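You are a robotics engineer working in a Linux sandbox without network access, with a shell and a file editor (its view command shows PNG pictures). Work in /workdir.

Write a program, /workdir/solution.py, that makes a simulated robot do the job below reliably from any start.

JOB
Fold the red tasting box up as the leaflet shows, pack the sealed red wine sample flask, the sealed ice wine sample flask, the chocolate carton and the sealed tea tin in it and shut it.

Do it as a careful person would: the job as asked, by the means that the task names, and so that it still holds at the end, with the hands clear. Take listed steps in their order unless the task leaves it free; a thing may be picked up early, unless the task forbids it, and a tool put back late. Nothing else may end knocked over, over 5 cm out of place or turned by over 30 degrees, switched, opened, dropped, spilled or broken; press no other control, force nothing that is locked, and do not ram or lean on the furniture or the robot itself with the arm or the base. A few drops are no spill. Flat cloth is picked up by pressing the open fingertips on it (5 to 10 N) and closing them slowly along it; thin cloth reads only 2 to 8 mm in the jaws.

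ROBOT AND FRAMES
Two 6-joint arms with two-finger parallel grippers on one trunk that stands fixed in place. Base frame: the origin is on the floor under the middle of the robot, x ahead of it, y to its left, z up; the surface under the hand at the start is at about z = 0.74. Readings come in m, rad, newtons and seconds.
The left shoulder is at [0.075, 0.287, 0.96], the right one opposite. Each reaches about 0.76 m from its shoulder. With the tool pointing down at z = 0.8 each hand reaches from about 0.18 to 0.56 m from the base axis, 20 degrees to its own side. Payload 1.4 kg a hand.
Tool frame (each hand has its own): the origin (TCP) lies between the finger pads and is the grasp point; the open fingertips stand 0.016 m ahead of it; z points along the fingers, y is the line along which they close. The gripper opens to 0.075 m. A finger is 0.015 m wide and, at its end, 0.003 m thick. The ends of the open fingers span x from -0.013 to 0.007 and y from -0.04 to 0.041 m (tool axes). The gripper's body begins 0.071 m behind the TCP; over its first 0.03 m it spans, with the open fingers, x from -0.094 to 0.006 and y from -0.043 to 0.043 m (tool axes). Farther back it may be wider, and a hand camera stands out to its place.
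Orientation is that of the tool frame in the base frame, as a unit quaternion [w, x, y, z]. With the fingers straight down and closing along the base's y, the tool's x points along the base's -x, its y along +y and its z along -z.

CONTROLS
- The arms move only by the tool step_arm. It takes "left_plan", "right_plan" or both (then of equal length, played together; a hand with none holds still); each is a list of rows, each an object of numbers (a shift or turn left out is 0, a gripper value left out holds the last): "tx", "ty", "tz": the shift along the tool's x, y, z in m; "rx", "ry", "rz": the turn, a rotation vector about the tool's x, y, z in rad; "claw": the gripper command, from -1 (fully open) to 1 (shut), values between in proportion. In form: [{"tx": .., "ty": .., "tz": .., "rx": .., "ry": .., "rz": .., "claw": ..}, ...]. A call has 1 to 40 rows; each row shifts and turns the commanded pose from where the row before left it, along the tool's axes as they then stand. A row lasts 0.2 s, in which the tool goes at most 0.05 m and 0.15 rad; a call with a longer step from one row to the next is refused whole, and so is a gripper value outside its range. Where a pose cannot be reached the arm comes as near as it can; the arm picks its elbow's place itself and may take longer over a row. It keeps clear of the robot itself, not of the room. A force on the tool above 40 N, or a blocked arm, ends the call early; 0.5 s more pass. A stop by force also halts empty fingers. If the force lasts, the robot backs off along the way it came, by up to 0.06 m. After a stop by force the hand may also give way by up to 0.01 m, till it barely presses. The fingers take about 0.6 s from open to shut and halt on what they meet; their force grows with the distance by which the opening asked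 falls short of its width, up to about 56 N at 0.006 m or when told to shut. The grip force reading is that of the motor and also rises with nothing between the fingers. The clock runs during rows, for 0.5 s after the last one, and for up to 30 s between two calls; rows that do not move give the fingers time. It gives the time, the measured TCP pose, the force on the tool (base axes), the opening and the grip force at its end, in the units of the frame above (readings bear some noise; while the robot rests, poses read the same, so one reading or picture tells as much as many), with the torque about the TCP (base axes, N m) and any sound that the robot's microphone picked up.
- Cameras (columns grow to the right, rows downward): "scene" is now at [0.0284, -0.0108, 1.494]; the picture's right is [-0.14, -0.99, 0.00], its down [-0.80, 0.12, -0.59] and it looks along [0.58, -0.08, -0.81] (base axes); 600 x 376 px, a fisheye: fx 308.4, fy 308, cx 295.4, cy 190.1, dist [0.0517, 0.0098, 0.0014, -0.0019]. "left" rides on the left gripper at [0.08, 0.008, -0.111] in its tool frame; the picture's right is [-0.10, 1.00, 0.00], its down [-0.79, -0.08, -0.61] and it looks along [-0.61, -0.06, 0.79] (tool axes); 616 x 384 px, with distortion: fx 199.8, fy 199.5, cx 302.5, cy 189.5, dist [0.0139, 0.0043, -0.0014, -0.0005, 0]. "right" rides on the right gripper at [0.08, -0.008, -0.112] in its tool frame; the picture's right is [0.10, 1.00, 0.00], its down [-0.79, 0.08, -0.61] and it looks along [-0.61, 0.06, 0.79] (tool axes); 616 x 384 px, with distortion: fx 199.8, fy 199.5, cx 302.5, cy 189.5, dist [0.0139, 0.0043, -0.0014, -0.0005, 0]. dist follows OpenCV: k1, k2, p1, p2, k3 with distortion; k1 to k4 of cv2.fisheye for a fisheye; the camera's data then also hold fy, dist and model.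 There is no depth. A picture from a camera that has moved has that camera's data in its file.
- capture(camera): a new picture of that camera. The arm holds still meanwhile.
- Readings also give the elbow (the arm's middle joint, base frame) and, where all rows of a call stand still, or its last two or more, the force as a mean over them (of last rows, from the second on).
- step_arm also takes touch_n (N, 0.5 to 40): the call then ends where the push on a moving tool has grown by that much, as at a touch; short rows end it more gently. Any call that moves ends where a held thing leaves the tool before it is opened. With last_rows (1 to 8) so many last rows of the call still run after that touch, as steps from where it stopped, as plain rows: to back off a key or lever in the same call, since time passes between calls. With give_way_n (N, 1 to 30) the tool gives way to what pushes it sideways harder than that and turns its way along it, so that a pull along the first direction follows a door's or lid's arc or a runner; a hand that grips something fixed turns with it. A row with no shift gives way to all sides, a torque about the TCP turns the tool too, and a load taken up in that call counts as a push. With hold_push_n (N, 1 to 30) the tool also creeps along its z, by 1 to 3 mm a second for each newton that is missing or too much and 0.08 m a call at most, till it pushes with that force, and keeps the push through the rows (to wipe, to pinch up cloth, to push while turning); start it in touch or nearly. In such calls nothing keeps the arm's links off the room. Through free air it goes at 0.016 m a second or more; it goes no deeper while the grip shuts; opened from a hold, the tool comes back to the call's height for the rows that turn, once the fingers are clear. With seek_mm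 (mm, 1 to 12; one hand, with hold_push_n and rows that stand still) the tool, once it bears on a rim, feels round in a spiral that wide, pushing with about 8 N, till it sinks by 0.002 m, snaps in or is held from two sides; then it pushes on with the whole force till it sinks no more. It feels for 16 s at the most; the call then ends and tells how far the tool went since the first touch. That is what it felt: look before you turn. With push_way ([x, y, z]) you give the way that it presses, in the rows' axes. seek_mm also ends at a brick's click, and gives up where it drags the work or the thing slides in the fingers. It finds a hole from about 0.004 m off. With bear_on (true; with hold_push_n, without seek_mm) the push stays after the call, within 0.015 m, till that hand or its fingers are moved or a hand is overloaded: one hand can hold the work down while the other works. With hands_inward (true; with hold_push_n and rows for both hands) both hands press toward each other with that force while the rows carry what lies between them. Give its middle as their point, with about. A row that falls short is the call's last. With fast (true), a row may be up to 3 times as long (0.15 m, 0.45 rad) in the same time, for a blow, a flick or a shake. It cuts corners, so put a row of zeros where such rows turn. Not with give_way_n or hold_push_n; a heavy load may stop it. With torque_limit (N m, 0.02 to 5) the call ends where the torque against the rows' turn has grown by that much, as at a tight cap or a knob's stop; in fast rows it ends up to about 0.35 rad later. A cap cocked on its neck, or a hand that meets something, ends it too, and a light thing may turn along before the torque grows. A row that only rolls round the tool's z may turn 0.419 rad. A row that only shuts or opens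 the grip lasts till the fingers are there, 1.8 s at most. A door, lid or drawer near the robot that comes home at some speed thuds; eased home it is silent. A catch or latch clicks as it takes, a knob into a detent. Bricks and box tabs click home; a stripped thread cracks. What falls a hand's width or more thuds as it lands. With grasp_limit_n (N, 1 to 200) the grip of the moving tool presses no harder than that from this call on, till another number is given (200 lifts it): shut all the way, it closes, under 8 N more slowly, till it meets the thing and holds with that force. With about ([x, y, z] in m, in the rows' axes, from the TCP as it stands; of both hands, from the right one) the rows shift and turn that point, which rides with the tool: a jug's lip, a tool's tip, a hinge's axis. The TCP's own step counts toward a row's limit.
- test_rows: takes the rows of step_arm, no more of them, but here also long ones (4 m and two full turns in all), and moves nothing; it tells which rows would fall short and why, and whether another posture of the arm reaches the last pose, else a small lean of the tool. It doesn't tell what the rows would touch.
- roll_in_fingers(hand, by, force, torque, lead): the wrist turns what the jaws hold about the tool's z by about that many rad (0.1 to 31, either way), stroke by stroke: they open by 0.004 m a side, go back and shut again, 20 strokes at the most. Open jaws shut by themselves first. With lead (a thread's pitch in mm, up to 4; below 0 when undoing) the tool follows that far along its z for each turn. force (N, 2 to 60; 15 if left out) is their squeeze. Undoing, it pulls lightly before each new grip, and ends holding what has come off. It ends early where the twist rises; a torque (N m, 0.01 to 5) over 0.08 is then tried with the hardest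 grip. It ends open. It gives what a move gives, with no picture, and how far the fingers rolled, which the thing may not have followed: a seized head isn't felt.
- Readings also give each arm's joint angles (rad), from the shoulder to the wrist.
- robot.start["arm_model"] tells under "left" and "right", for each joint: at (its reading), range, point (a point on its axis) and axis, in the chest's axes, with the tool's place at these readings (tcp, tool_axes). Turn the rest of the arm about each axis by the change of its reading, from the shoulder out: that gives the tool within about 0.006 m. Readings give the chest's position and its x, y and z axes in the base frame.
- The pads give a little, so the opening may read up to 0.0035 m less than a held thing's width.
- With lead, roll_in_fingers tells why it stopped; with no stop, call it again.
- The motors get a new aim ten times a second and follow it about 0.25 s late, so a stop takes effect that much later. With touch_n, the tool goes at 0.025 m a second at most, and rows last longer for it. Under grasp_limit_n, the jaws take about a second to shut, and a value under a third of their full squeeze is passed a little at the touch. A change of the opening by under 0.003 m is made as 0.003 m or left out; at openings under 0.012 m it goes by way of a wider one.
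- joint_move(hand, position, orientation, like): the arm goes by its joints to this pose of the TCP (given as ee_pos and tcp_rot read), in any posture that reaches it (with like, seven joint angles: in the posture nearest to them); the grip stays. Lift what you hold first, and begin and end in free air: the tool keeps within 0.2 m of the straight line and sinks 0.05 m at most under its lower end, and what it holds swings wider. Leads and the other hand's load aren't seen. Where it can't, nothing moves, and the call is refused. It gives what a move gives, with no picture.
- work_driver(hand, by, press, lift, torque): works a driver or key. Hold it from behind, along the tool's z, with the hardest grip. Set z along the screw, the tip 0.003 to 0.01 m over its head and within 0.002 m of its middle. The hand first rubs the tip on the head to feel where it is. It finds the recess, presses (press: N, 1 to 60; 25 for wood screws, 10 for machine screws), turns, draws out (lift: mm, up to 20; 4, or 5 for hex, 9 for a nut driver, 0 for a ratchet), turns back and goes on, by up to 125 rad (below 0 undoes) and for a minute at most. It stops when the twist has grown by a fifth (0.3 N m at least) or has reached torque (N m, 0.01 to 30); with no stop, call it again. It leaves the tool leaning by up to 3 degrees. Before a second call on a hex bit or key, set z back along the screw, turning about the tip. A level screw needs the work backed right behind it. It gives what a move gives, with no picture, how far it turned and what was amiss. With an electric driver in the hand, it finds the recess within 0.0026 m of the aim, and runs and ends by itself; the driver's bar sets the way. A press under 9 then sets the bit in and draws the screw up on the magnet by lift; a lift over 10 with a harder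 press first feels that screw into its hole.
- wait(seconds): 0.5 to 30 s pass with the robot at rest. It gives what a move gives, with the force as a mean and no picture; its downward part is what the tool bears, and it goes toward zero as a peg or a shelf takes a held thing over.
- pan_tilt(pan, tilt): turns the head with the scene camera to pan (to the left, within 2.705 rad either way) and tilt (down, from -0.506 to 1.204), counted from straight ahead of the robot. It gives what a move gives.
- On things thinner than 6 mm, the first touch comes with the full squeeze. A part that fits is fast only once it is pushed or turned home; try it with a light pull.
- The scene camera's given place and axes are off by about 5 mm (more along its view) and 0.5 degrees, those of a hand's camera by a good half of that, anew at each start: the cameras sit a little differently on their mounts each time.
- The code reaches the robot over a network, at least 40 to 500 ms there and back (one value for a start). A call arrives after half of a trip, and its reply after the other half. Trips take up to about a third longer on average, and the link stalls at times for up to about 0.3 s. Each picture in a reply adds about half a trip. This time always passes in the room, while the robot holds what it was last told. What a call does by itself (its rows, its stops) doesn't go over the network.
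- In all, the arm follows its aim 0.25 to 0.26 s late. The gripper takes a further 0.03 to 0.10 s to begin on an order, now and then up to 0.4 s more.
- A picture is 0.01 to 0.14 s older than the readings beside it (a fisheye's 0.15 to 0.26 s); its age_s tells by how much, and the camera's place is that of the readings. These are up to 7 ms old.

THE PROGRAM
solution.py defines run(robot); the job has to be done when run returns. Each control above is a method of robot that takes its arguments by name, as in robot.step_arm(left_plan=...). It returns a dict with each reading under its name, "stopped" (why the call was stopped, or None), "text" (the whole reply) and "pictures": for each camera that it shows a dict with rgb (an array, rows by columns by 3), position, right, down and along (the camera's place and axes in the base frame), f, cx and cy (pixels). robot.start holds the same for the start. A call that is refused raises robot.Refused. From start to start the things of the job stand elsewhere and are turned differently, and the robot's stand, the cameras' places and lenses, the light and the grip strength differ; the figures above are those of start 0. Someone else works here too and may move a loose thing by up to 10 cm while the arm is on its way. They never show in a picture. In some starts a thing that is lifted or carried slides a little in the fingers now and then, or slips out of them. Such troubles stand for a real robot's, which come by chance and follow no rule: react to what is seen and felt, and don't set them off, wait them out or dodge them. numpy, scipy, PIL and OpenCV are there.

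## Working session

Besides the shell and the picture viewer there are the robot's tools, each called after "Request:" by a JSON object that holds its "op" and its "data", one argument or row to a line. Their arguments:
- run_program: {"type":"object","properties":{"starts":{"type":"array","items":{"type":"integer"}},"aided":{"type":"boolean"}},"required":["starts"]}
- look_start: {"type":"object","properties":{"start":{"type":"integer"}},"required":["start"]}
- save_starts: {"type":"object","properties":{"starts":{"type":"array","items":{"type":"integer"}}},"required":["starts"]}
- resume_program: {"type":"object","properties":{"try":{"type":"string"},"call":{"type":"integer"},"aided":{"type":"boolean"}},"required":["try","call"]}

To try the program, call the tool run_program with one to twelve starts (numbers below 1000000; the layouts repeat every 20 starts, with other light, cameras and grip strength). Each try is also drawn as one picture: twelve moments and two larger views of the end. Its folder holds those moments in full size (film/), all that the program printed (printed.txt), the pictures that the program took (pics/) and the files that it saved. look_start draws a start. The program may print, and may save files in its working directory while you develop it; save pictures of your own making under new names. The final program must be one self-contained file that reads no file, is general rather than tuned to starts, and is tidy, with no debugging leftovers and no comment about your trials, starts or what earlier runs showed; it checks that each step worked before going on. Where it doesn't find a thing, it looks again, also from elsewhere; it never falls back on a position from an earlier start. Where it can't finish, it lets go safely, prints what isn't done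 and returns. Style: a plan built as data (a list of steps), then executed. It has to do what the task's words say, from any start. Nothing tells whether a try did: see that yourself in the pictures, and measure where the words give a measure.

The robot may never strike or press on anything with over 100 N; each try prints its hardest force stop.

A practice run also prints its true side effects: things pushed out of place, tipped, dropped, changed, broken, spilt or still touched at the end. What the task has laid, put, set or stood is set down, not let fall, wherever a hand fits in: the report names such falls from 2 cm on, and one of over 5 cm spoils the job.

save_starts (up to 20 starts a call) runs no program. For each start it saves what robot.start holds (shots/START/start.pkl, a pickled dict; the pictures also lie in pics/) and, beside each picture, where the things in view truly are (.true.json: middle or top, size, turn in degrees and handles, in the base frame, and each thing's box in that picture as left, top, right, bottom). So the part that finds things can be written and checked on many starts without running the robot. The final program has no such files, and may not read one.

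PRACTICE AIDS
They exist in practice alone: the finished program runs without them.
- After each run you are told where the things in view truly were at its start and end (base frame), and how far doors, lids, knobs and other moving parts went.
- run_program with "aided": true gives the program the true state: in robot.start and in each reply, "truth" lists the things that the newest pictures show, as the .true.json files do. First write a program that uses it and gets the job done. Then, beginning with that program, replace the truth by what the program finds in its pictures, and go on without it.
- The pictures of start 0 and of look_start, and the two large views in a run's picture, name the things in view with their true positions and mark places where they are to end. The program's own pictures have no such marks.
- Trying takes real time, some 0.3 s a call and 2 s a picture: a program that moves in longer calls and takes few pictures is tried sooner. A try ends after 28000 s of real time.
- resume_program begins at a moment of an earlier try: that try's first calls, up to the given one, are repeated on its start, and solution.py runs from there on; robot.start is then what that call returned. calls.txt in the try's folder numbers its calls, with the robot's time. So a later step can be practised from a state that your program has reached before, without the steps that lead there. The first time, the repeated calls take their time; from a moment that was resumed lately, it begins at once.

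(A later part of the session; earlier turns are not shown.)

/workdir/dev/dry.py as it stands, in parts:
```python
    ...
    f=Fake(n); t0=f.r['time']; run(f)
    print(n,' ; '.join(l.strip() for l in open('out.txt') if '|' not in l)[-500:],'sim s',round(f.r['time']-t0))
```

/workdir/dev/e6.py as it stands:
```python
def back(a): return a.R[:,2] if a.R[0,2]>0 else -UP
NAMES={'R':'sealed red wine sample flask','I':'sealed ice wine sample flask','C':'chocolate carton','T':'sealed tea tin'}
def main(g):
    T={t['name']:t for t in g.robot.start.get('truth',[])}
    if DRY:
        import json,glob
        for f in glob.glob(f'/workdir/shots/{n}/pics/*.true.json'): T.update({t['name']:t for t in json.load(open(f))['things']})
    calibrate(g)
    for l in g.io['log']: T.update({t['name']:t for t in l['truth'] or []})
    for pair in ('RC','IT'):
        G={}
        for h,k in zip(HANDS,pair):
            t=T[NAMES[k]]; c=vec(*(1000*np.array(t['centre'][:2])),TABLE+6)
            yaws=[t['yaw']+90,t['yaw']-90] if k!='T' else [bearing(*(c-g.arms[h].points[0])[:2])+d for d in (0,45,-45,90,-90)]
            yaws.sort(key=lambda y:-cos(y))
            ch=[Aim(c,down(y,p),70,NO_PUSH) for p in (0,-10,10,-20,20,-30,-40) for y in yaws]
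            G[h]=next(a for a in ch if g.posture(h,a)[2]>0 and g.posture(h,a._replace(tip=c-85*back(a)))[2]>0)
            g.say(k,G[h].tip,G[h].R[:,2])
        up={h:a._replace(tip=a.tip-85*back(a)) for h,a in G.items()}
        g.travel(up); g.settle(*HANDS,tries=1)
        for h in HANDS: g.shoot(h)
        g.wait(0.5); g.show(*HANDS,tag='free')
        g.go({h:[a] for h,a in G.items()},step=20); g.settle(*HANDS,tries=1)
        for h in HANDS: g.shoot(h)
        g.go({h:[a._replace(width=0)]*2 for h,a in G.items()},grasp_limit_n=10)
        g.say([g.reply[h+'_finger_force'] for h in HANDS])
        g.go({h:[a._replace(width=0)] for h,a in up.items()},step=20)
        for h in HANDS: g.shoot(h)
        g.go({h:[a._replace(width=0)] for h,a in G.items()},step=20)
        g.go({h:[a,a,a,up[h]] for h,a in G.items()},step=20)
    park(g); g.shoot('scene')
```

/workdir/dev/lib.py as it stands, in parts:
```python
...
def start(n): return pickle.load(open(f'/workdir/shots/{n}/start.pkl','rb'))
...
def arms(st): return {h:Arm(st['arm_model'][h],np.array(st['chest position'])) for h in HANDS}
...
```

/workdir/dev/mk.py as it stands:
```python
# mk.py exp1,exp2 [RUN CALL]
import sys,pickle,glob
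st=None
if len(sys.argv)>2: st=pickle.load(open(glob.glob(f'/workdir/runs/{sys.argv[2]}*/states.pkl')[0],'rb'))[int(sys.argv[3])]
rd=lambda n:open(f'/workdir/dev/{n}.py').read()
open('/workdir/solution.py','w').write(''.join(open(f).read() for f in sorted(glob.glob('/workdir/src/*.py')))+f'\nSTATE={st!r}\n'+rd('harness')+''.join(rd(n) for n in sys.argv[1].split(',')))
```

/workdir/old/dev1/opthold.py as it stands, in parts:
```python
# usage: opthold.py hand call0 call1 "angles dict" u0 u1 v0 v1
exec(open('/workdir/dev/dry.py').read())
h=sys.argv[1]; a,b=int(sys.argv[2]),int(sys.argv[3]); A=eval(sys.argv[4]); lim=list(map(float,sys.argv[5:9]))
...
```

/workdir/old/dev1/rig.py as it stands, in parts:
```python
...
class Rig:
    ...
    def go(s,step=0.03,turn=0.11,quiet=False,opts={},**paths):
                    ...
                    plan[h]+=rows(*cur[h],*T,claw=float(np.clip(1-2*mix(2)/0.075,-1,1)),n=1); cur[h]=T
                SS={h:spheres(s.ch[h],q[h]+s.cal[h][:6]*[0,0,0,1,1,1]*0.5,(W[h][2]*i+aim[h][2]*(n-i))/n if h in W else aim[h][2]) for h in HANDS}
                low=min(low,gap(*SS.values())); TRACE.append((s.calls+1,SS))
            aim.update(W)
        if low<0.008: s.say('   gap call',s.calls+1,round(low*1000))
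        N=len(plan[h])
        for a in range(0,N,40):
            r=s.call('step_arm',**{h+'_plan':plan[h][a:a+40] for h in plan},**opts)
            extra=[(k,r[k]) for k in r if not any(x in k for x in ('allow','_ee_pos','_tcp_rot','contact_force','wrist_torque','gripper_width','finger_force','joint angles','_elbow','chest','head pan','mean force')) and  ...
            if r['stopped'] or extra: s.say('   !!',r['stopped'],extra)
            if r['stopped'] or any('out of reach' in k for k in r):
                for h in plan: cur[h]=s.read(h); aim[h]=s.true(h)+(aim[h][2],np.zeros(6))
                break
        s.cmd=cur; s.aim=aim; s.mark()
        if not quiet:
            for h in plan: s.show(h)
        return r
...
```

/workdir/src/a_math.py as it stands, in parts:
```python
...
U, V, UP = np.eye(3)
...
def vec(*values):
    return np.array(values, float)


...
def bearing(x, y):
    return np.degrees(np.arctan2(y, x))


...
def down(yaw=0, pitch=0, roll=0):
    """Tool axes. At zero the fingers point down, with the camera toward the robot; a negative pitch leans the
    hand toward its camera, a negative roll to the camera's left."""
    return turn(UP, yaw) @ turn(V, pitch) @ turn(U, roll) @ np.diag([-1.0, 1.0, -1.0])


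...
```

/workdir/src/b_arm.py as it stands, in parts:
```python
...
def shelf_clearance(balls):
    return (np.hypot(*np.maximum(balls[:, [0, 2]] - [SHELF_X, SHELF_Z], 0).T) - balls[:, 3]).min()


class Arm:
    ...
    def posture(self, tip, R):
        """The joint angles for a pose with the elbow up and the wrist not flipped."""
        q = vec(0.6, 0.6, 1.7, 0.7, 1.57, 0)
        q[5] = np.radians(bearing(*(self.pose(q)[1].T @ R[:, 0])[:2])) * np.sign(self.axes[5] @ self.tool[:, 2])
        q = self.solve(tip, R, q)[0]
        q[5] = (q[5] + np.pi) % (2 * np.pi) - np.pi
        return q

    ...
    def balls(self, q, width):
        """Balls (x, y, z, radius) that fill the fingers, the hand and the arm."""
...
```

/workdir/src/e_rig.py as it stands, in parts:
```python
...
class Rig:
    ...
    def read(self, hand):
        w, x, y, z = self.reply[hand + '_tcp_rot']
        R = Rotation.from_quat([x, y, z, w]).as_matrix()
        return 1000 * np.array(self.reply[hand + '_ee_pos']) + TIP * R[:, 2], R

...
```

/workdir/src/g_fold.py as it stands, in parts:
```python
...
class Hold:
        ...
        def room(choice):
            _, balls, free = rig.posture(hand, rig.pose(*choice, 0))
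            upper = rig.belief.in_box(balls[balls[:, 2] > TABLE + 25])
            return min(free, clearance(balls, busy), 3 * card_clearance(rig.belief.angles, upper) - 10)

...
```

```bash
cd /workdir; sed -i "s/('allow','_ee_pos'/('allow','arm_model','_ee_pos'/" dev/harness.py
python3 - <<'EOF'
import re
p='/workdir/dev/dry.py'; s=open(p).read()
s=s.replace("""''.join(l for l in open('out.txt') if '|' not in l)""","""' ; '.join(l.strip() for l in open('out.txt') if '|' not in l)[-500:]""")
open(p,'w').write(s)
p='/workdir/dev/e6.py'; s=open(p).read()
s=s.replace("[bearing(*(c-g.arms[h].points[0])[:2])]","[bearing(*(c-g.arms[h].points[0])[:2])+d for d in (0,45,-45,90,-90)]")
s=s.replace("(0,-10,-20,-30,-40)","(0,-10,10,-20,20,-30,-40)").replace("c-85*a.R[:,2]","c-85*back(a)").replace("a.tip-85*a.R[:,2]","a.tip-85*back(a)")
s="def back(a): return a.R[:,2] if a.R[0,2]>0 else -UP\n"+s
open(p,'w').write(s)
EOF
python3 dev/mk.py e6; python3 dev/dry.py 9 17 18 | cut -c1-400; python3 - <<'EOF'
exec(open('/workdir/dev/lib.py').read())
a=arms(start(17))['left']
for x in (230,259,290):
  print(x,[(p,z,round(a.room(q:=a.posture(vec(x,289,z),down(-5,p))),2),round(shelf_clearance(a.balls(q,70)))) for p in (-10,0,10,20) for z in (746,831)])
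EOF
```

```text
9 R [255. 173. 746.] [-0.17 -0.02 -0.98] ; C [ 426. -290.  746.] [ 0.  0. -1.] ; [0.0, 0.0] ; I [482. 157. 746.] [ 0.  0. -1.] ; T [ 237. -344.  746.] [ 0.  0. -1.] ; [0.0, 0.0] sim s 57
17 the left hand cannot reach [135. 126.  70.] ; R [259. 289. 746.] [-0.17  0.02 -0.98] ; C [ 422. -259.  746.] [ 0.  0. -1.] ; [0.1, 0.1] ; I [458. 313. 746.] [ 0.  0. -1.] ; T [ 232. -154.  746.] [-0.17  0.01 -0.98] ; [0.1, 0.1] sim s 51
18 the right hand cannot reach [  -2. -137.   70.] ; R [321. 165. 746.] [ 0.  0. -1.] ; C [ 421. -334.  746.] [ 0.  0. -1.] ; [0.2, 0.0] ; I [578. 168. 746.] [ 0.17 -0.05 -0.98] ; T [ 570. -267.  746.] [ 0.  0. -1.] ; [0.2, 0.0] sim s 54
230 [(-10, 746, np.float64(0.29), -20), (-10, 831, np.float64(0.46), 45), (0, 746, np.float64(0.46), -4), (0, 831, np.float64(0.61), 52), (10, 746, np.float64(0.64), 9), (10, 831, np.float64(0.65), 53), (20, 746, np.float64(0.82), 26), (20, 831, np.float64(0.52), 54)]
259 [(-10, 746, np.float64(0.4), -20), (-10, 831, np.float64(0.56), 55), (0, 746, np.float64(0.58), -4), (0, 831, np.float64(0.71), 55), (10, 746, np.float64(0.77), 20), (10, 831, np.float64(0.63), 55), (20, 746, np.float64(0.78), 47), (20, 831, np.float64(0.48), 55)]
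290 [(-10, 746, np.float64(0.53), -8), (-10, 831, np.float64(0.67), 55), (0, 746, np.float64(0.72), 18), (0, 831, np.float64(0.76), 55), (10, 746, np.float64(0.91), 46), (10, 831, np.float64(0.59), 55), (20, 746, np.float64(0.7), 55), (20, 831, np.float64(0.42), 55)]
```

Request:
{"op": "run_program", "data": {
  "starts": [100,101,104,105,109,113,114,115,117,118],
  "aided": true
}}

```text
start 100: the program ran to its end; ended at 68 s after 57 calls; force stops 0; side effects: pairing tea is still touched; picture: runs/023_start100/film.png
truly, at the start (base frame, m): red tasting box middle [0.298, -0.033, 0.741], turned -76.0 degrees; sealed red wine sample flask middle [0.347, 0.212, 0.75], turned -92.0 degrees; red tasting box inside top [0.299, -0.033, 0.742], turned -76.0 degrees; sealed ice wine sample flask middle [0.459, 0.225, 0.75], turned -176.0 degrees; chocolate carton middle [0.3, -0.279, 0.75], turned -158.0 degrees; sealed tea tin middle [0.535, -0.22, 0.751], turned 14.0 degrees; red tasting box right side middle [0.329, -0.162, 0.741], turned to 0.0 degrees (shut 90.0, open 0.0); red tasting box right back ear middle [0.416, -0.14, 0.741], turned to 0.0 degrees (shut 90.0, open 0.0); red tasting box right front ear middle [0.24, -0.183, 0.741], turned to -0.0 degrees (shut 90.0, open 0.0); red tasting box left back ear middle [0.354, 0.116, 0.741], turned to 0.0 degrees (shut 90.0, open 0.0); red tasting box left side middle [0.267, 0.095, 0.741], turned to 0.0 degrees (shut 90.0, open 0.0); red tasting box right lid wing middle [0.502, -0.11, 0.741], turned to 0.0 degrees (shut 90.0, open 0.0); red tasting box back wall middle [0.386, -0.012, 0.741], turned to -0.0 degrees (shut 90.0, open 0.0); red tasting box front wall middle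 [0.209, -0.055, 0.741], turned to -0.0 degrees (shut 90.0, open 0.0); red tasting box left front ear middle [0.178, 0.073, 0.741], turned to -0.0 degrees (shut 90.0, open 0.0); red tasting box left lid wing middle [0.445, 0.128, 0.741], turned to 0.0 degrees (shut 90.0, open 0.0)
truly, at the end (base frame, m): red tasting box middle [0.298, -0.033, 0.741], turned -76.0 degrees; sealed red wine sample flask middle [0.348, 0.217, 0.75], turned -91.0 degrees; red tasting box inside top [0.299, -0.033, 0.742], turned -76.0 degrees; sealed ice wine sample flask middle [0.455, 0.229, 0.75], turned -176.0 degrees; chocolate carton middle [0.304, -0.278, 0.75], turned -157.0 degrees; sealed tea tin middle [0.541, -0.216, 0.831], turned 14.0 degrees; red tasting box left lid wing middle [0.445, 0.128, 0.741], turned to 0.0 degrees (shut 90.0, open 0.0); red tasting box right lid wing middle [0.502, -0.11, 0.741], turned to 0.0 degrees (shut 90.0, open 0.0); red tasting box right back ear middle [0.416, -0.14, 0.741], turned to 0.0 degrees (shut 90.0, open 0.0); red tasting box left back ear middle [0.354, 0.116, 0.741], turned to 0.0 degrees (shut 90.0, open 0.0); red tasting box right side middle [0.329, -0.162, 0.741], turned to 0.0 degrees (shut 90.0, open 0.0); red tasting box lid middle [0.47, 0.008, 0.741], turned to -0.0 degrees (shut 90.0, open 0.0); red tasting box lid flap middle [0.551, 0.028, 0.741], turned to -0.0 degrees (shut 90.0, open 0.0); red tasting box left side middle [0.267, 0.095, 0.741], turned to 0.0 degrees (shut 90.0, open 0.0); red tasting box back wall middle [0.386, -0.012, 0.741], turned to -0.0 degrees (shut 90.0, open 0.0); tasting box leaflet middle [0.734, 0.007, 0.873], turned -75.0 degrees
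truly, parts that move: red tasting box right side turns from 90 (shut) to 0 (open) degrees: 0 at the start, 0 to 0 on the way, 0 at the end; red tasting box right back ear turns from 90 (shut) to 0 (open) degrees: 0 at the start, 0 to 0 on the way, 0 at the end; red tasting box right front ear turns from 90 (shut) to 0 (open) degrees: -0 at the start, -0 to -0 on the way, -0 at the end; red tasting box left back ear turns from 90 (shut) to 0 (open) degrees: 0 at the start, 0 to 0 on the way, 0 at the end; red tasting box left side turns from 90 (shut) to 0 (open) degrees: 0 at the start, 0 to 0 on the way, 0 at the end; red tasting box right lid wing turns from 90 (shut) to 0 (open) degrees: 0 at the start, 0 to 0 on the way, 0 at the end; red tasting box back wall turns from 90 (shut) to 0 (open) degrees: -0 at the start, -0 to -0 on the way, -0 at the end; red tasting box front wall turns from 90 (shut) to 0 (open) degrees: -0 at the start, -0 to -0 on the way, -0 at the end

start 101: the program ran to its end; ended at 76 s after 60 calls; force stops 0; side effects: none; picture: runs/023_start101/film.png
truly, at the start (base frame, m): red tasting box middle [0.452, -0.095, 0.741], turned -100.0 degrees; sealed red wine sample flask middle [0.329, 0.117, 0.75], turned -95.0 degrees; red tasting box inside top [0.453, -0.095, 0.742], turned -100.0 degrees; sealed ice wine sample flask middle [0.548, 0.11, 0.75], turned 118.0 degrees; chocolate carton middle [0.534, -0.315, 0.75], turned -83.0 degrees; sealed tea tin middle [0.347, -0.439, 0.751], turned -121.0 degrees; red tasting box inner wall middle [0.307, -0.068, 0.741], turned to -0.0 degrees (shut 90.0, open 0.0); red tasting box left front ear middle [0.386, 0.051, 0.741], turned to -0.0 degrees (shut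 90.0, open 0.0); red tasting box wall top middle [0.335, -0.073, 0.741], turned to -0.0 degrees (shut 90.0, open 0.0); red tasting box front wall middle [0.363, -0.078, 0.741], turned to -0.0 degrees (shut 90.0, open 0.0); red tasting box left side middle [0.476, 0.035, 0.741], turned to 0.0 degrees (shut 90.0, open 0.0); red tasting box right front ear middle [0.338, -0.208, 0.741], turned to -0.0 degrees (shut 90.0, open 0.0); red tasting box left back ear middle [0.564, 0.018, 0.741], turned to 0.0 degrees (shut 90.0, open 0.0); red tasting box right side middle [0.428, -0.225, 0.741], turned to 0.0 degrees (shut 90.0, open 0.0); red tasting box back wall middle [0.541, -0.111, 0.741], turned to -0.0 degrees (shut 90.0, open 0.0); red tasting box right back ear middle [0.516, -0.241, 0.741], turned to 0.0 degrees (shut 90.0, open 0.0)
truly, at the end (base frame, m): red tasting box middle [0.452, -0.095, 0.741], turned -100.0 degrees; sealed red wine sample flask middle [0.329, 0.114, 0.75], turned -96.0 degrees; red tasting box inside top [0.453, -0.095, 0.742], turned -100.0 degrees; sealed ice wine sample flask middle [0.546, 0.106, 0.75], turned 118.0 degrees; chocolate carton middle [0.533, -0.323, 0.75], turned -82.0 degrees; sealed tea tin middle [0.347, -0.441, 0.751], turned -121.0 degrees; red tasting box right front ear middle [0.338, -0.208, 0.741], turned to -0.0 degrees (shut 90.0, open 0.0); red tasting box right side middle [0.428, -0.225, 0.741], turned to 0.0 degrees (shut 90.0, open 0.0); red tasting box right back ear middle [0.516, -0.241, 0.741], turned to 0.0 degrees (shut 90.0, open 0.0); red tasting box front wall middle [0.363, -0.078, 0.741], turned to -0.0 degrees (shut 90.0, open 0.0); red tasting box wall top middle [0.335, -0.073, 0.741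], turned to -0.0 degrees (shut 90.0, open 0.0); red tasting box inner wall middle [0.307, -0.068, 0.741], turned to -0.0 degrees (shut 90.0, open 0.0); red tasting box right lid wing middle [0.608, -0.248, 0.741], turned to 0.0 degrees (shut 90.0, open 0.0); red tasting box left front ear middle [0.386, 0.051, 0.741], turned to -0.0 degrees (shut 90.0, open 0.0)
truly, parts that move: red tasting box inner wall turns from 90 (shut) to 0 (open) degrees: -0 at the start, -0 to -0 on the way, -0 at the end; red tasting box left front ear turns from 90 (shut) to 0 (open) degrees: -0 at the start, -0 to -0 on the way, -0 at the end; red tasting box wall top turns from 90 (shut) to 0 (open) degrees: -0 at the start, -0 to -0 on the way, -0 at the end; red tasting box front wall turns from 90 (shut) to 0 (open) degrees: -0 at the start, -0 to -0 on the way, -0 at the end; red tasting box left side turns from 90 (shut) to 0 (open) degrees: 0 at the start, 0 to 0 on the way, 0 at the end; red tasting box right front ear turns from 90 (shut) to 0 (open) degrees: -0 at the start, -0 to -0 on the way, -0 at the end; red tasting box left back ear turns from 90 (shut) to 0 (open) degrees: 0 at the start, 0 to 0 on the way, 0 at the end; red tasting box right side turns from 90 (shut) to 0 (open) degrees: 0 at the start, 0 to 0 on the way, 0 at the end

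start 104: the program ran to its end; ended at 54 s after 45 calls; force stops 1, the hardest at 40 N; side effects: red sample is still touched; picture: runs/023_start104/film.png
truly, at the start (base frame, m): red tasting box middle [0.413, 0.011, 0.741], turned -126.0 degrees; sealed red wine sample flask middle [0.3, 0.221, 0.75], turned -103.0 degrees; red tasting box inside top [0.413, 0.01, 0.742], turned -126.0 degrees; sealed ice wine sample flask middle [0.526, 0.22, 0.75], turned 100.0 degrees; chocolate carton middle [0.332, -0.235, 0.75], turned 172.0 degrees; sealed tea tin middle [0.466, -0.278, 0.751], turned 133.0 degrees; red tasting box inner wall middle [0.294, 0.098, 0.741], turned to -0.0 degrees (shut 90.0, open 0.0); red tasting box wall top middle [0.316, 0.081, 0.741], turned to -0.0 degrees (shut 90.0, open 0.0); red tasting box front wall middle [0.339, 0.065, 0.741], turned to -0.0 degrees (shut 90.0, open 0.0); red tasting box left front ear middle [0.416, 0.171, 0.741], turned to -0.0 degrees (shut 90.0, open 0.0); red tasting box right side middle [0.335, -0.096, 0.741], turned to 0.0 degrees (shut 90.0, open 0.0); red tasting box right back ear middle [0.408, -0.148, 0.741], turned to 0.0 degrees (shut 90.0, open 0.0); red tasting box left side middle [0.49, 0.118, 0.741], turned to 0.0 degrees (shut 90.0, open 0.0); red tasting box right front ear middle [0.261, -0.041, 0.741], turned to -0.0 degrees (shut 90.0, open 0.0); red tasting box right lid wing middle [0.487, -0.194, 0.741], turned to 0.0 degrees (shut 90.0, open 0.0); red tasting box back wall middle [0.486, -0.042, 0.741], turned to -0.0 degrees (shut 90.0, open 0.0)
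truly, at the end (base frame, m): red tasting box middle [0.413, 0.011, 0.741], turned -126.0 degrees; sealed red wine sample flask middle [0.302, 0.223, 0.77], turned -102.0 degrees; red tasting box inside top [0.413, 0.01, 0.742], turned -126.0 degrees; sealed ice wine sample flask middle [0.526, 0.22, 0.75], turned 100.0 degrees; chocolate carton middle [0.333, -0.237, 0.75], turned 172.0 degrees; sealed tea tin middle [0.466, -0.278, 0.751], turned 133.0 degrees; red tasting box right back ear middle [0.408, -0.148, 0.741], turned to 0.0 degrees (shut 90.0, open 0.0); red tasting box left front ear middle [0.416, 0.171, 0.741], turned to -0.0 degrees (shut 90.0, open 0.0); red tasting box inner wall middle [0.294, 0.098, 0.741], turned to -0.0 degrees (shut 90.0, open 0.0); red tasting box wall top middle [0.316, 0.081, 0.741], turned to -0.0 degrees (shut 90.0, open 0.0); red tasting box right side middle [0.335, -0.096, 0.741], turned to 0.0 degrees (shut 90.0, open 0.0); red tasting box right lid wing middle [0.487, -0.194, 0.741], turned to 0.0 degrees (shut 90.0, open 0.0); red tasting box front wall middle [0.339, 0.065, 0.741], turned to -0.0 degrees (shut 90.0, open 0.0); red tasting box left side middle [0.49, 0.118, 0.741], turned to 0.0 degrees (shut 90.0, open 0.0); red tasting box right front ear middle [0.261, -0.041, 0.741], turned to -0.0 degrees (shut 90.0, open 0.0); red tasting box back wall middle [0.486, -0.042, 0.741], turned to -0.0 degrees (shut 90.0, open 0.0)
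truly, parts that move: red tasting box inner wall turns from 90 (shut) to 0 (open) degrees: -0 at the start, -0 to -0 on the way, -0 at the end; red tasting box wall top turns from 90 (shut) to 0 (open) degrees: -0 at the start, -0 to -0 on the way, -0 at the end; red tasting box front wall turns from 90 (shut) to 0 (open) degrees: -0 at the start, -0 to -0 on the way, -0 at the end; red tasting box left front ear turns from 90 (shut) to 0 (open) degrees: -0 at the start, -0 to -0 on the way, -0 at the end; red tasting box right side turns from 90 (shut) to 0 (open) degrees: 0 at the start, 0 to 0 on the way, 0 at the end; red tasting box right back ear turns from 90 (shut) to 0 (open) degrees: 0 at the start, 0 to 0 on the way, 0 at the end; red tasting box left side turns from 90 (shut) to 0 (open) degrees: 0 at the start, 0 to 0 on the way, 0 at the end; red tasting box right front ear turns from 90 (shut) to 0 (open) degrees: -0 at the start, -0 to -0 on the way, -0 at the end

start 105: the program ran to its end; ended at 77 s after 60 calls; force stops 0; side effects: none; picture: runs/023_start105/film.png
truly, at the start (base frame, m): red tasting box middle [0.437, 0.126, 0.741], turned -83.0 degrees; sealed red wine sample flask middle [0.378, 0.318, 0.75], turned -91.0 degrees; red tasting box inside top [0.438, 0.126, 0.742], turned -83.0 degrees; sealed ice wine sample flask middle [0.594, 0.33, 0.75], turned -123.0 degrees; chocolate carton middle [0.279, -0.176, 0.75], turned -161.0 degrees; sealed tea tin middle [0.574, -0.07, 0.751], turned -41.0 degrees; red tasting box right front ear middle [0.362, -0.016, 0.741], turned to -0.0 degrees (shut 90.0, open 0.0); red tasting box right side middle [0.453, -0.005, 0.741], turned to 0.0 degrees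 (shut 90.0, open 0.0); red tasting box inner wall middle [0.291, 0.108, 0.741], turned to -0.0 degrees (shut 90.0, open 0.0); red tasting box left front ear middle [0.33, 0.245, 0.741], turned to -0.0 degrees (shut 90.0, open 0.0); red tasting box wall top middle [0.319, 0.111, 0.741], turned to -0.0 degrees (shut 90.0, open 0.0); red tasting box front wall middle [0.347, 0.115, 0.741], turned to -0.0 degrees (shut 90.0, open 0.0); red tasting box left side middle [0.421, 0.257, 0.741], turned to 0.0 degrees (shut 90.0, open 0.0); red tasting box right back ear middle [0.542, 0.006, 0.741], turned to 0.0 degrees (shut 90.0, open 0.0); red tasting box left back ear middle [0.51, 0.268, 0.741], turned to 0.0 degrees (shut 90.0, open 0.0); red tasting box back wall middle [0.527, 0.137, 0.741], turned to -0.0 degrees (shut 90.0, open 0.0)
truly, at the end (base frame, m): red tasting box middle [0.437, 0.126, 0.741], turned -83.0 degrees; sealed red wine sample flask middle [0.378, 0.316, 0.75], turned -92.0 degrees; red tasting box inside top [0.438, 0.126, 0.742], turned -83.0 degrees; sealed ice wine sample flask middle [0.591, 0.329, 0.75], turned -123.0 degrees; chocolate carton middle [0.278, -0.176, 0.75], turned -161.0 degrees; sealed tea tin middle [0.579, -0.076, 0.751], turned -49.0 degrees; red tasting box left front ear middle [0.33, 0.245, 0.741], turned to -0.0 degrees (shut 90.0, open 0.0); red tasting box left side middle [0.421, 0.257, 0.741], turned to 0.0 degrees (shut 90.0, open 0.0); red tasting box left back ear middle [0.51, 0.268, 0.741], turned to 0.0 degrees (shut 90.0, open 0.0); red tasting box front wall middle [0.347, 0.115, 0.741], turned to -0.0 degrees (shut 90.0, open 0.0); red tasting box wall top middle [0.319, 0.111, 0.741], turned to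 -0.0 degrees (shut 90.0, open 0.0); red tasting box inner wall middle [0.291, 0.108, 0.741], turned to -0.0 degrees (shut 90.0, open 0.0); red tasting box left lid wing middle [0.601, 0.269, 0.741], turned to 0.0 degrees (shut 90.0, open 0.0); red tasting box back wall middle [0.527, 0.137, 0.741], turned to -0.0 degrees (shut 90.0, open 0.0)
truly, parts that move: red tasting box right front ear turns from 90 (shut) to 0 (open) degrees: -0 at the start, -0 to -0 on the way, -0 at the end; red tasting box right side turns from 90 (shut) to 0 (open) degrees: 0 at the start, 0 to 0 on the way, 0 at the end; red tasting box inner wall turns from 90 (shut) to 0 (open) degrees: -0 at the start, -0 to -0 on the way, -0 at the end; red tasting box left front ear turns from 90 (shut) to 0 (open) degrees: -0 at the start, -0 to -0 on the way, -0 at the end; red tasting box wall top turns from 90 (shut) to 0 (open) degrees: -0 at the start, -0 to -0 on the way, -0 at the end; red tasting box front wall turns from 90 (shut) to 0 (open) degrees: -0 at the start, -0 to -0 on the way, -0 at the end; red tasting box left side turns from 90 (shut) to 0 (open) degrees: 0 at the start, 0 to 0 on the way, 0 at the end; red tasting box right back ear turns from 90 (shut) to 0 (open) degrees: 0 at the start, 0 to 0 on the way, 0 at the end

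start 109: the program ran to its end; ended at 77 s after 63 calls; force stops 0; side effects: none; picture: runs/023_start109/film.png
truly, at the start (base frame, m): red tasting box middle [0.367, -0.014, 0.741], turned -103.0 degrees; sealed red wine sample flask middle [0.255, 0.173, 0.751], turned 97.0 degrees; red tasting box inside top [0.368, -0.015, 0.742], turned -103.0 degrees; sealed ice wine sample flask middle [0.482, 0.157, 0.75], turned -87.0 degrees; chocolate carton middle [0.426, -0.29, 0.75], turned -12.0 degrees; sealed tea tin middle [0.237, -0.344, 0.751], turned -166.0 degrees; red tasting box right back ear middle [0.425, -0.163, 0.741], turned to 0.0 degrees (shut 90.0, open 0.0); red tasting box right side middle [0.338, -0.143, 0.741], turned to -0.0 degrees (shut 90.0, open 0.0); red tasting box right lid wing middle [0.516, -0.174, 0.741], turned to 0.0 degrees (shut 90.0, open 0.0); red tasting box right front ear middle [0.249, -0.122, 0.741], turned to 0.0 degrees (shut 90.0, open 0.0); red tasting box wall top middle [0.251, 0.012, 0.741], turned to 0.0 degrees (shut 90.0, open 0.0); red tasting box left front ear middle [0.307, 0.135, 0.741], turned to -0.0 degrees (shut 90.0, open 0.0); red tasting box inner wall middle [0.224, 0.018, 0.741], turned to 0.0 degrees (shut 90.0, open 0.0); red tasting box front wall middle [0.279, 0.006, 0.741], turned to 0.0 degrees (shut 90.0, open 0.0); red tasting box left side middle [0.397, 0.114, 0.741], turned to -0.0 degrees (shut 90.0, open 0.0); red tasting box back wall middle [0.456, -0.035, 0.741], turned to -0.0 degrees (shut 90.0, open 0.0)
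truly, at the end (base frame, m): red tasting box middle [0.366, -0.015, 0.741], turned -103.0 degrees; sealed red wine sample flask middle [0.257, 0.171, 0.752], turned 97.0 degrees; red tasting box inside top [0.367, -0.016, 0.742], turned -103.0 degrees; sealed ice wine sample flask middle [0.483, 0.157, 0.75], turned -87.0 degrees; chocolate carton middle [0.431, -0.291, 0.75], turned -12.0 degrees; sealed tea tin middle [0.242, -0.342, 0.751], turned -166.0 degrees; red tasting box right side middle [0.336, -0.144, 0.741], turned to 0.0 degrees (shut 90.0, open 0.0); red tasting box right back ear middle [0.424, -0.164, 0.741], turned to 0.0 degrees (shut 90.0, open 0.0); red tasting box left front ear middle [0.307, 0.134, 0.741], turned to -0.0 degrees (shut 90.0, open 0.0); red tasting box right front ear middle [0.247, -0.123, 0.741], turned to 0.0 degrees (shut 90.0, open 0.0); red tasting box left side middle [0.396, 0.113, 0.741], turned to -0.0 degrees (shut 90.0, open 0.0); red tasting box right lid wing middle [0.515, -0.175, 0.741], turned to 0.0 degrees (shut 90.0, open 0.0); red tasting box left back ear middle [0.484, 0.093, 0.741], turned to -0.0 degrees (shut 90.0, open 0.0)
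truly, parts that move: red tasting box right back ear turns from 90 (shut) to 0 (open) degrees: 0 at the start, 0 to 0 on the way, 0 at the end; red tasting box right side turns from 90 (shut) to 0 (open) degrees: -0 at the start, -0 to -0 on the way, 0 at the end; red tasting box right lid wing turns from 90 (shut) to 0 (open) degrees: 0 at the start, 0 to 0 on the way, 0 at the end; red tasting box right front ear turns from 90 (shut) to 0 (open) degrees: 0 at the start, 0 to 0 on the way, 0 at the end; red tasting box wall top turns from 90 (shut) to 0 (open) degrees: 0 at the start, 0 to 0 on the way, -0 at the end; red tasting box left front ear turns from 90 (shut) to 0 (open) degrees: -0 at the start, -0 to -0 on the way, -0 at the end; red tasting box inner wall turns from 90 (shut) to 0 (open) degrees: 0 at the start, 0 to 0 on the way, -0 at the end; red tasting box front wall turns from 90 (shut) to 0 (open) degrees: 0 at the start, 0 to 0 on the way, -0 at the end

start 113: the program ran to its end; ended at 77 s after 60 calls; force stops 0; side effects: none; picture: runs/023_start113/film.png
truly, at the start (base frame, m): red tasting box middle [0.441, -0.067, 0.741], turned -57.0 degrees; sealed red wine sample flask middle [0.291, 0.151, 0.75], turned -84.0 degrees; red tasting box inside top [0.442, -0.066, 0.742], turned -57.0 degrees; sealed ice wine sample flask middle [0.463, 0.182, 0.75], turned -120.0 degrees; chocolate carton middle [0.388, -0.386, 0.75], turned -143.0 degrees; sealed tea tin middle [0.483, -0.329, 0.751], turned 63.0 degrees; red tasting box left side middle [0.37, 0.044, 0.741], turned to 0.0 degrees (shut 90.0, open 0.0); red tasting box left front ear middle [0.293, -0.005, 0.741], turned to -0.0 degrees (shut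 90.0, open 0.0); red tasting box left back ear middle [0.446, 0.093, 0.741], turned to 0.0 degrees (shut 90.0, open 0.0); red tasting box right front ear middle [0.436, -0.227, 0.741], turned to -0.0 degrees (shut 90.0, open 0.0); red tasting box inner wall middle [0.318, -0.146, 0.741], turned to -0.0 degrees (shut 90.0, open 0.0); red tasting box wall top middle [0.341, -0.131, 0.741], turned to -0.0 degrees (shut 90.0, open 0.0); red tasting box front wall middle [0.365, -0.116, 0.741], turned to -0.0 degrees (shut 90.0, open 0.0); red tasting box left lid wing middle [0.528, 0.134, 0.741], turned to 0.0 degrees (shut 90.0, open 0.0); red tasting box back wall middle [0.518, -0.018, 0.741], turned to -0.0 degrees (shut 90.0, open 0.0); red tasting box right side middle [0.513, -0.178, 0.741], turned to 0.0 degrees (shut 90.0, open 0.0)
truly, at the end (base frame, m): red tasting box middle [0.441, -0.067, 0.741], turned -57.0 degrees; sealed red wine sample flask middle [0.291, 0.156, 0.75], turned -85.0 degrees; red tasting box inside top [0.442, -0.066, 0.742], turned -57.0 degrees; sealed ice wine sample flask middle [0.462, 0.18, 0.75], turned -121.0 degrees; chocolate carton middle [0.382, -0.392, 0.75], turned -144.0 degrees; sealed tea tin middle [0.484, -0.33, 0.751], turned 63.0 degrees; red tasting box right front ear middle [0.436, -0.227, 0.741], turned to -0.0 degrees (shut 90.0, open 0.0); red tasting box inner wall middle [0.318, -0.146, 0.741], turned to -0.0 degrees (shut 90.0, open 0.0); red tasting box wall top middle [0.341, -0.131, 0.741], turned to -0.0 degrees (shut 90.0, open 0.0); red tasting box front wall middle [0.365, -0.116, 0.741], turned to -0.0 degrees (shut 90.0, open 0.0); red tasting box right side middle [0.513, -0.178, 0.741],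 turned to 0.0 degrees (shut 90.0, open 0.0); red tasting box left back ear middle [0.446, 0.093, 0.741], turned to 0.0 degrees (shut 90.0, open 0.0); red tasting box left lid wing middle [0.528, 0.134, 0.741], turned to 0.0 degrees (shut 90.0, open 0.0); red tasting box left side middle [0.37, 0.044, 0.741], turned to 0.0 degrees (shut 90.0, open 0.0)
truly, parts that move: red tasting box left side turns from 90 (shut) to 0 (open) degrees: 0 at the start, 0 to 0 on the way, 0 at the end; red tasting box left front ear turns from 90 (shut) to 0 (open) degrees: -0 at the start, -0 to -0 on the way, -0 at the end; red tasting box left back ear turns from 90 (shut) to 0 (open) degrees: 0 at the start, 0 to 0 on the way, 0 at the end; red tasting box right front ear turns from 90 (shut) to 0 (open) degrees: -0 at the start, -0 to -0 on the way, -0 at the end; red tasting box inner wall turns from 90 (shut) to 0 (open) degrees: -0 at the start, -0 to -0 on the way, -0 at the end; red tasting box wall top turns from 90 (shut) to 0 (open) degrees: -0 at the start, -0 to -0 on the way, -0 at the end; red tasting box front wall turns from 90 (shut) to 0 (open) degrees: -0 at the start, -0 to -0 on the way, -0 at the end; red tasting box left lid wing turns from 90 (shut) to 0 (open) degrees: 0 at the start, 0 to 0 on the way, 0 at the end

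start 114: the program ran to its end; ended at 89 s after 60 calls; force stops 0; side effects: none; picture: runs/023_start114/film.png
truly, at the start (base frame, m): red tasting box middle [0.43, 0.129, 0.741], turned -115.0 degrees; sealed red wine sample flask middle [0.359, 0.327, 0.751], turned 158.0 degrees; red tasting box inside top [0.431, 0.129, 0.742], turned -115.0 degrees; sealed ice wine sample flask middle [0.491, 0.336, 0.75], turned -90.0 degrees; chocolate carton middle [0.321, -0.166, 0.75], turned 57.0 degrees; sealed tea tin middle [0.443, -0.15, 0.751], turned -154.0 degrees; red tasting box right front ear middle [0.291, 0.049, 0.741], turned to -0.0 degrees (shut 90.0, open 0.0); red tasting box right side middle [0.373, 0.01, 0.741], turned to -0.0 degrees (shut 90.0, open 0.0); red tasting box left front ear middle [0.404, 0.287, 0.741], turned to 0.0 degrees (shut 90.0, open 0.0); red tasting box inner wall middle [0.297, 0.192, 0.741], turned to 0.0 degrees (shut 90.0, open 0.0); red tasting box wall top middle [0.322, 0.18, 0.741], turned to 0.0 degrees (shut 90.0, open 0.0); red tasting box front wall middle [0.348, 0.168, 0.741], turned to -0.0 degrees (shut 90.0, open 0.0); red tasting box left side middle [0.487, 0.248, 0.741], turned to 0.0 degrees (shut 90.0, open 0.0); red tasting box right back ear middle [0.454, -0.029, 0.741], turned to 0.0 degrees (shut 90.0, open 0.0); red tasting box left back ear middle [0.568, 0.209, 0.741], turned to 0.0 degrees (shut 90.0, open 0.0); red tasting box back wall middle [0.512, 0.09, 0.741], turned to 0.0 degrees (shut 90.0, open 0.0)
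truly, at the end (base frame, m): red tasting box middle [0.431, 0.127, 0.741], turned -116.0 degrees; sealed red wine sample flask middle [0.369, 0.323, 0.752], turned 158.0 degrees; red tasting box inside top [0.433, 0.127, 0.742], turned -116.0 degrees; sealed ice wine sample flask middle [0.493, 0.338, 0.75], turned -89.0 degrees; chocolate carton middle [0.327, -0.16, 0.75], turned 57.0 degrees; sealed tea tin middle [0.443, -0.15, 0.751], turned -153.0 degrees; red tasting box left front ear middle [0.407, 0.286, 0.741], turned to -0.0 degrees (shut 90.0, open 0.0); red tasting box inner wall middle [0.299, 0.191, 0.741], turned to 0.0 degrees (shut 90.0, open 0.0); red tasting box wall top middle [0.324, 0.179, 0.741], turned to -0.0 degrees (shut 90.0, open 0.0); red tasting box left side middle [0.489, 0.246, 0.741], turned to -0.0 degrees (shut 90.0, open 0.0); red tasting box front wall middle [0.35, 0.167, 0.741], turned to -0.0 degrees (shut 90.0, open 0.0); red tasting box left back ear middle [0.57, 0.206, 0.741], turned to 0.0 degrees (shut 90.0, open 0.0); red tasting box right front ear middle [0.292, 0.049, 0.741], turned to 0.0 degrees (shut 90.0, open 0.0); red tasting box back wall middle [0.513, 0.088, 0.741], turned to 0.0 degrees (shut 90.0, open 0.0)
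truly, parts that move: red tasting box right front ear turns from 90 (shut) to 0 (open) degrees: -0 at the start, -0 to -0 on the way, 0 at the end; red tasting box right side turns from 90 (shut) to 0 (open) degrees: -0 at the start, -0 to -0 on the way, -0 at the end; red tasting box left front ear turns from 90 (shut) to 0 (open) degrees: 0 at the start, 0 to 0.2 on the way, -0 at the end; red tasting box inner wall turns from 90 (shut) to 0 (open) degrees: 0 at the start, 0 to 0 on the way, 0 at the end; red tasting box wall top turns from 90 (shut) to 0 (open) degrees: 0 at the start, 0 to 0 on the way, -0 at the end; red tasting box front wall turns from 90 (shut) to 0 (open) degrees: -0 at the start, -0 to -0 on the way, -0 at the end; red tasting box left side turns from 90 (shut) to 0 (open) degrees: 0 at the start, 0 to 0 on the way, -0 at the end; red tasting box right back ear turns from 90 (shut) to 0 (open) degrees: 0 at the start, 0 to 0 on the way, 0 at the end

start 115: the program ran to its end; ended at 93 s after 57 calls; force stops 0; side effects: pairing tea is still touched; picture: runs/023_start115/film.png
truly, at the start (base frame, m): red tasting box middle [0.419, 0.036, 0.741], turned -60.0 degrees; sealed red wine sample flask middle [0.332, 0.222, 0.75], turned -106.0 degrees; red tasting box inside top [0.42, 0.037, 0.742], turned -60.0 degrees; sealed ice wine sample flask middle [0.575, 0.229, 0.752], turned 56.0 degrees; chocolate carton middle [0.321, -0.226, 0.75], turned -74.0 degrees; sealed tea tin middle [0.532, -0.276, 0.751], turned 152.0 degrees; red tasting box left side middle [0.353, 0.151, 0.741], turned to 0.0 degrees (shut 90.0, open 0.0); red tasting box left back ear middle [0.431, 0.195, 0.741], turned to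 0.0 degrees (shut 90.0, open 0.0); red tasting box inner wall middle [0.291, -0.037, 0.741], turned to -0.0 degrees (shut 90.0, open 0.0); red tasting box wall top middle [0.316, -0.023, 0.741], turned to -0.0 degrees (shut 90.0, open 0.0); red tasting box right front ear middle [0.405, -0.124, 0.741], turned to -0.0 degrees (shut 90.0, open 0.0); red tasting box left front ear middle [0.274, 0.105, 0.741], turned to 0.0 degrees (shut 90.0, open 0.0); red tasting box front wall middle [0.34, -0.009, 0.741], turned to -0.0 degrees (shut 90.0, open 0.0); red tasting box left lid wing middle [0.515, 0.232, 0.741], turned to 0.0 degrees (shut 90.0, open 0.0); red tasting box back wall middle [0.498, 0.081, 0.741], turned to -0.0 degrees (shut 90.0, open 0.0); red tasting box right side middle [0.485, -0.079, 0.741], turned to -0.0 degrees (shut 90.0, open 0.0)
truly, at the end (base frame, m): red tasting box middle [0.419, 0.036, 0.741], turned -60.0 degrees; sealed red wine sample flask middle [0.334, 0.221, 0.75], turned -106.0 degrees; red tasting box inside top [0.42, 0.037, 0.742], turned -60.0 degrees; sealed ice wine sample flask middle [0.562, 0.229, 0.752], turned 55.0 degrees; chocolate carton middle [0.321, -0.226, 0.75], turned -74.0 degrees; sealed tea tin middle [0.53, -0.279, 0.83], turned 151.0 degrees; red tasting box left lid wing middle [0.515, 0.232, 0.741], turned to 0.0 degrees (shut 90.0, open 0.0); red tasting box lid middle [0.573, 0.125, 0.741], turned to -0.0 degrees (shut 90.0, open 0.0); red tasting box lid flap middle [0.645, 0.166, 0.741], turned to 0.0 degrees (shut 90.0, open 0.0); red tasting box left back ear middle [0.432, 0.195, 0.741], turned to -0.0 degrees (shut 90.0, open 0.0); red tasting box back wall middle [0.498, 0.081, 0.741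], turned to -0.0 degrees (shut 90.0, open 0.0); red tasting box right front ear middle [0.405, -0.124, 0.741], turned to 0.0 degrees (shut 90.0, open 0.0); red tasting box right side middle [0.485, -0.078, 0.741], turned to 0.0 degrees (shut 90.0, open 0.0); red tasting box left side middle [0.353, 0.151, 0.741], turned to 0.0 degrees (shut 90.0, open 0.0); red tasting box right lid wing middle [0.637, 0.02, 0.741], turned to 0.0 degrees (shut 90.0, open 0.0); red tasting box right back ear middle [0.563, -0.033, 0.741], turned to -0.0 degrees (shut 90.0, open 0.0)
truly, parts that move: red tasting box left side turns from 90 (shut) to 0 (open) degrees: 0 at the start, 0 to 0 on the way, 0 at the end; red tasting box left back ear turns from 90 (shut) to 0 (open) degrees: 0 at the start, 0 to 0 on the way, -0 at the end; red tasting box inner wall turns from 90 (shut) to 0 (open) degrees: -0 at the start, -0 to -0 on the way, -0 at the end; red tasting box wall top turns from 90 (shut) to 0 (open) degrees: -0 at the start, -0 to -0 on the way, -0 at the end; red tasting box right front ear turns from 90 (shut) to 0 (open) degrees: -0 at the start, -0 to -0 on the way, 0 at the end; red tasting box left front ear turns from 90 (shut) to 0 (open) degrees: 0 at the start, 0 to 0 on the way, 0 at the end; red tasting box front wall turns from 90 (shut) to 0 (open) degrees: -0 at the start, -0 to -0 on the way, -0 at the end; red tasting box left lid wing turns from 90 (shut) to 0 (open) degrees: 0 at the start, 0 to 0 on the way, 0 at the end

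start 117: the program ran to its end; ended at 83 s after 60 calls; force stops 0; side effects: none; picture: runs/023_start117/film.png
truly, at the start (base frame, m): red tasting box middle [0.275, 0.065, 0.741], turned -84.0 degrees; sealed red wine sample flask middle [0.259, 0.289, 0.75], turned -95.0 degrees; red tasting box inside top [0.277, 0.065, 0.742], turned -84.0 degrees; sealed ice wine sample flask middle [0.458, 0.313, 0.75], turned -57.0 degrees; chocolate carton middle [0.422, -0.259, 0.75], turned 121.0 degrees; sealed tea tin middle [0.232, -0.154, 0.751], turned -158.0 degrees; red tasting box right side middle [0.29, -0.066, 0.741], turned to 0.0 degrees (shut 90.0, open 0.0); red tasting box right back ear middle [0.379, -0.056, 0.741], turned to 0.0 degrees (shut 90.0, open 0.0); red tasting box right front ear middle [0.199, -0.076, 0.741], turned to -0.0 degrees (shut 90.0, open 0.0); red tasting box right lid wing middle [0.469, -0.037, 0.741], turned to 0.0 degrees (shut 90.0, open 0.0); red tasting box left side middle [0.261, 0.196, 0.741], turned to 0.0 degrees (shut 90.0, open 0.0); red tasting box left back ear middle [0.351, 0.206, 0.741], turned to 0.0 degrees (shut 90.0, open 0.0); red tasting box back wall middle [0.366, 0.075, 0.741], turned to -0.0 degrees (shut 90.0, open 0.0); red tasting box left front ear middle [0.17, 0.186, 0.741], turned to -0.0 degrees (shut 90.0, open 0.0); red tasting box front wall middle [0.185, 0.055, 0.741], turned to -0.0 degrees (shut 90.0, open 0.0); red tasting box wall top middle [0.157, 0.052, 0.741], turned to -0.0 degrees (shut 90.0, open 0.0)
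truly, at the end (base frame, m): red tasting box middle [0.275, 0.065, 0.741], turned -84.0 degrees; sealed red wine sample flask middle [0.26, 0.288, 0.75], turned -95.0 degrees; red tasting box inside top [0.277, 0.065, 0.742], turned -84.0 degrees; sealed ice wine sample flask middle [0.46, 0.313, 0.75], turned -57.0 degrees; chocolate carton middle [0.423, -0.259, 0.75], turned 121.0 degrees; sealed tea tin middle [0.23, -0.155, 0.751], turned -159.0 degrees; red tasting box left back ear middle [0.351, 0.206, 0.741], turned to 0.0 degrees (shut 90.0, open 0.0); red tasting box left side middle [0.261, 0.196, 0.741], turned to 0.0 degrees (shut 90.0, open 0.0); red tasting box left lid wing middle [0.442, 0.206, 0.741], turned to 0.0 degrees (shut 90.0, open 0.0); red tasting box left front ear middle [0.17, 0.186, 0.741], turned to -0.0 degrees (shut 90.0, open 0.0); red tasting box back wall middle [0.366, 0.075, 0.741], turned to -0.0 degrees (shut 90.0, open 0.0); red tasting box right side middle [0.29, -0.066, 0.741], turned to 0.0 degrees (shut 90.0, open 0.0); red tasting box right front ear middle [0.199, -0.076, 0.741], turned to -0.0 degrees (shut 90.0, open 0.0); red tasting box lid middle [0.452, 0.084, 0.741], turned to -0.0 degrees (shut 90.0, open 0.0); red tasting box right back ear middle [0.379, -0.056, 0.741], turned to 0.0 degrees (shut 90.0, open 0.0); red tasting box front wall middle [0.185, 0.055, 0.741], turned to -0.0 degrees (shut 90.0, open 0.0)
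truly, parts that move: red tasting box right side turns from 90 (shut) to 0 (open) degrees: 0 at the start, 0 to 0 on the way, 0 at the end; red tasting box right back ear turns from 90 (shut) to 0 (open) degrees: 0 at the start, 0 to 0 on the way, 0 at the end; red tasting box right front ear turns from 90 (shut) to 0 (open) degrees: -0 at the start, -0 to -0 on the way, -0 at the end; red tasting box right lid wing turns from 90 (shut) to 0 (open) degrees: 0 at the start, 0 to 0 on the way, 0 at the end; red tasting box left side turns from 90 (shut) to 0 (open) degrees: 0 at the start, 0 to 0 on the way, 0 at the end; red tasting box left back ear turns from 90 (shut) to 0 (open) degrees: 0 at the start, 0 to 0 on the way, 0 at the end; red tasting box back wall turns from 90 (shut) to 0 (open) degrees: -0 at the start, -0 to -0 on the way, -0 at the end; red tasting box left front ear turns from 90 (shut) to 0 (open) degrees: -0 at the start, -0 to -0 on the way, -0 at the end

start 118: the program ran to its end; ended at 99 s after 60 calls; force stops 0; side effects: none; picture: runs/023_start118/film.png
truly, at the start (base frame, m): red tasting box middle [0.376, -0.075, 0.741], turned -72.0 degrees; sealed red wine sample flask middle [0.321, 0.165, 0.75], turned -91.0 degrees; red tasting box inside top [0.377, -0.075, 0.742], turned -72.0 degrees; sealed ice wine sample flask middle [0.578, 0.168, 0.75], turned -108.0 degrees; chocolate carton middle [0.421, -0.334, 0.75], turned -114.0 degrees; sealed tea tin middle [0.57, -0.267, 0.751], turned -65.0 degrees; red tasting box left front ear middle [0.248, 0.022, 0.741], turned to -0.0 degrees (shut 90.0, open 0.0); red tasting box left side middle [0.335, 0.051, 0.741], turned to 0.0 degrees (shut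 90.0, open 0.0); red tasting box front wall middle [0.289, -0.103, 0.741], turned to -0.0 degrees (shut 90.0, open 0.0); red tasting box left back ear middle [0.421, 0.078, 0.741], turned to 0.0 degrees (shut 90.0, open 0.0); red tasting box wall top middle [0.262, -0.111, 0.741], turned to -0.0 degrees (shut 90.0, open 0.0); red tasting box inner wall middle [0.236, -0.12, 0.741], turned to -0.0 degrees (shut 90.0, open 0.0); red tasting box right front ear middle [0.329, -0.228, 0.741], turned to -0.0 degrees (shut 90.0, open 0.0); red tasting box right side middle [0.416, -0.201, 0.741], turned to 0.0 degrees (shut 90.0, open 0.0); red tasting box back wall middle [0.462, -0.047, 0.741], turned to -0.0 degrees (shut 90.0, open 0.0); red tasting box left lid wing middle [0.511, 0.097, 0.741], turned to 0.0 degrees (shut 90.0, open 0.0)
truly, at the end (base frame, m): red tasting box middle [0.376, -0.075, 0.741], turned -72.0 degrees; sealed red wine sample flask middle [0.323, 0.165, 0.75], turned -91.0 degrees; red tasting box inside top [0.377, -0.075, 0.742], turned -72.0 degrees; sealed ice wine sample flask middle [0.574, 0.17, 0.75], turned -108.0 degrees; chocolate carton middle [0.393, -0.389, 0.75], turned -114.0 degrees; sealed tea tin middle [0.568, -0.27, 0.751], turned -65.0 degrees; red tasting box right front ear middle [0.329, -0.228, 0.741], turned to -0.0 degrees (shut 90.0, open 0.0); red tasting box right side middle [0.416, -0.201, 0.741], turned to 0.0 degrees (shut 90.0, open 0.0); red tasting box inner wall middle [0.236, -0.12, 0.741], turned to -0.0 degrees (shut 90.0, open 0.0); red tasting box wall top middle [0.262, -0.111, 0.741], turned to -0.0 degrees (shut 90.0, open 0.0); red tasting box right back ear middle [0.502, -0.173, 0.741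], turned to 0.0 degrees (shut 90.0, open 0.0); red tasting box front wall middle [0.289, -0.103, 0.741], turned to -0.0 degrees (shut 90.0, open 0.0); red tasting box left back ear middle [0.421, 0.078, 0.741], turned to 0.0 degrees (shut 90.0, open 0.0); red tasting box left side middle [0.335, 0.051, 0.741], turned to 0.0 degrees (shut 90.0, open 0.0); red tasting box left lid wing middle [0.511, 0.097, 0.741], turned to 0.0 degrees (shut 90.0, open 0.0)
truly, parts that move: red tasting box left front ear turns from 90 (shut) to 0 (open) degrees: -0 at the start, -0 to -0 on the way, -0 at the end; red tasting box left side turns from 90 (shut) to 0 (open) degrees: 0 at the start, 0 to 0 on the way, 0 at the end; red tasting box front wall turns from 90 (shut) to 0 (open) degrees: -0 at the start, -0 to -0 on the way, -0 at the end; red tasting box left back ear turns from 90 (shut) to 0 (open) degrees: 0 at the start, 0 to 0 on the way, 0 at the end; red tasting box wall top turns from 90 (shut) to 0 (open) degrees: -0 at the start, -0 to -0 on the way, -0 at the end; red tasting box inner wall turns from 90 (shut) to 0 (open) degrees: -0 at the start, -0 to -0 on the way, -0 at the end; red tasting box right front ear turns from 90 (shut) to 0 (open) degrees: -0 at the start, -0 to -0 on the way, -0 at the end; red tasting box right side turns from 90 (shut) to 0 (open) degrees: 0 at the start, 0 to 0 on the way, 0 at the end
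```

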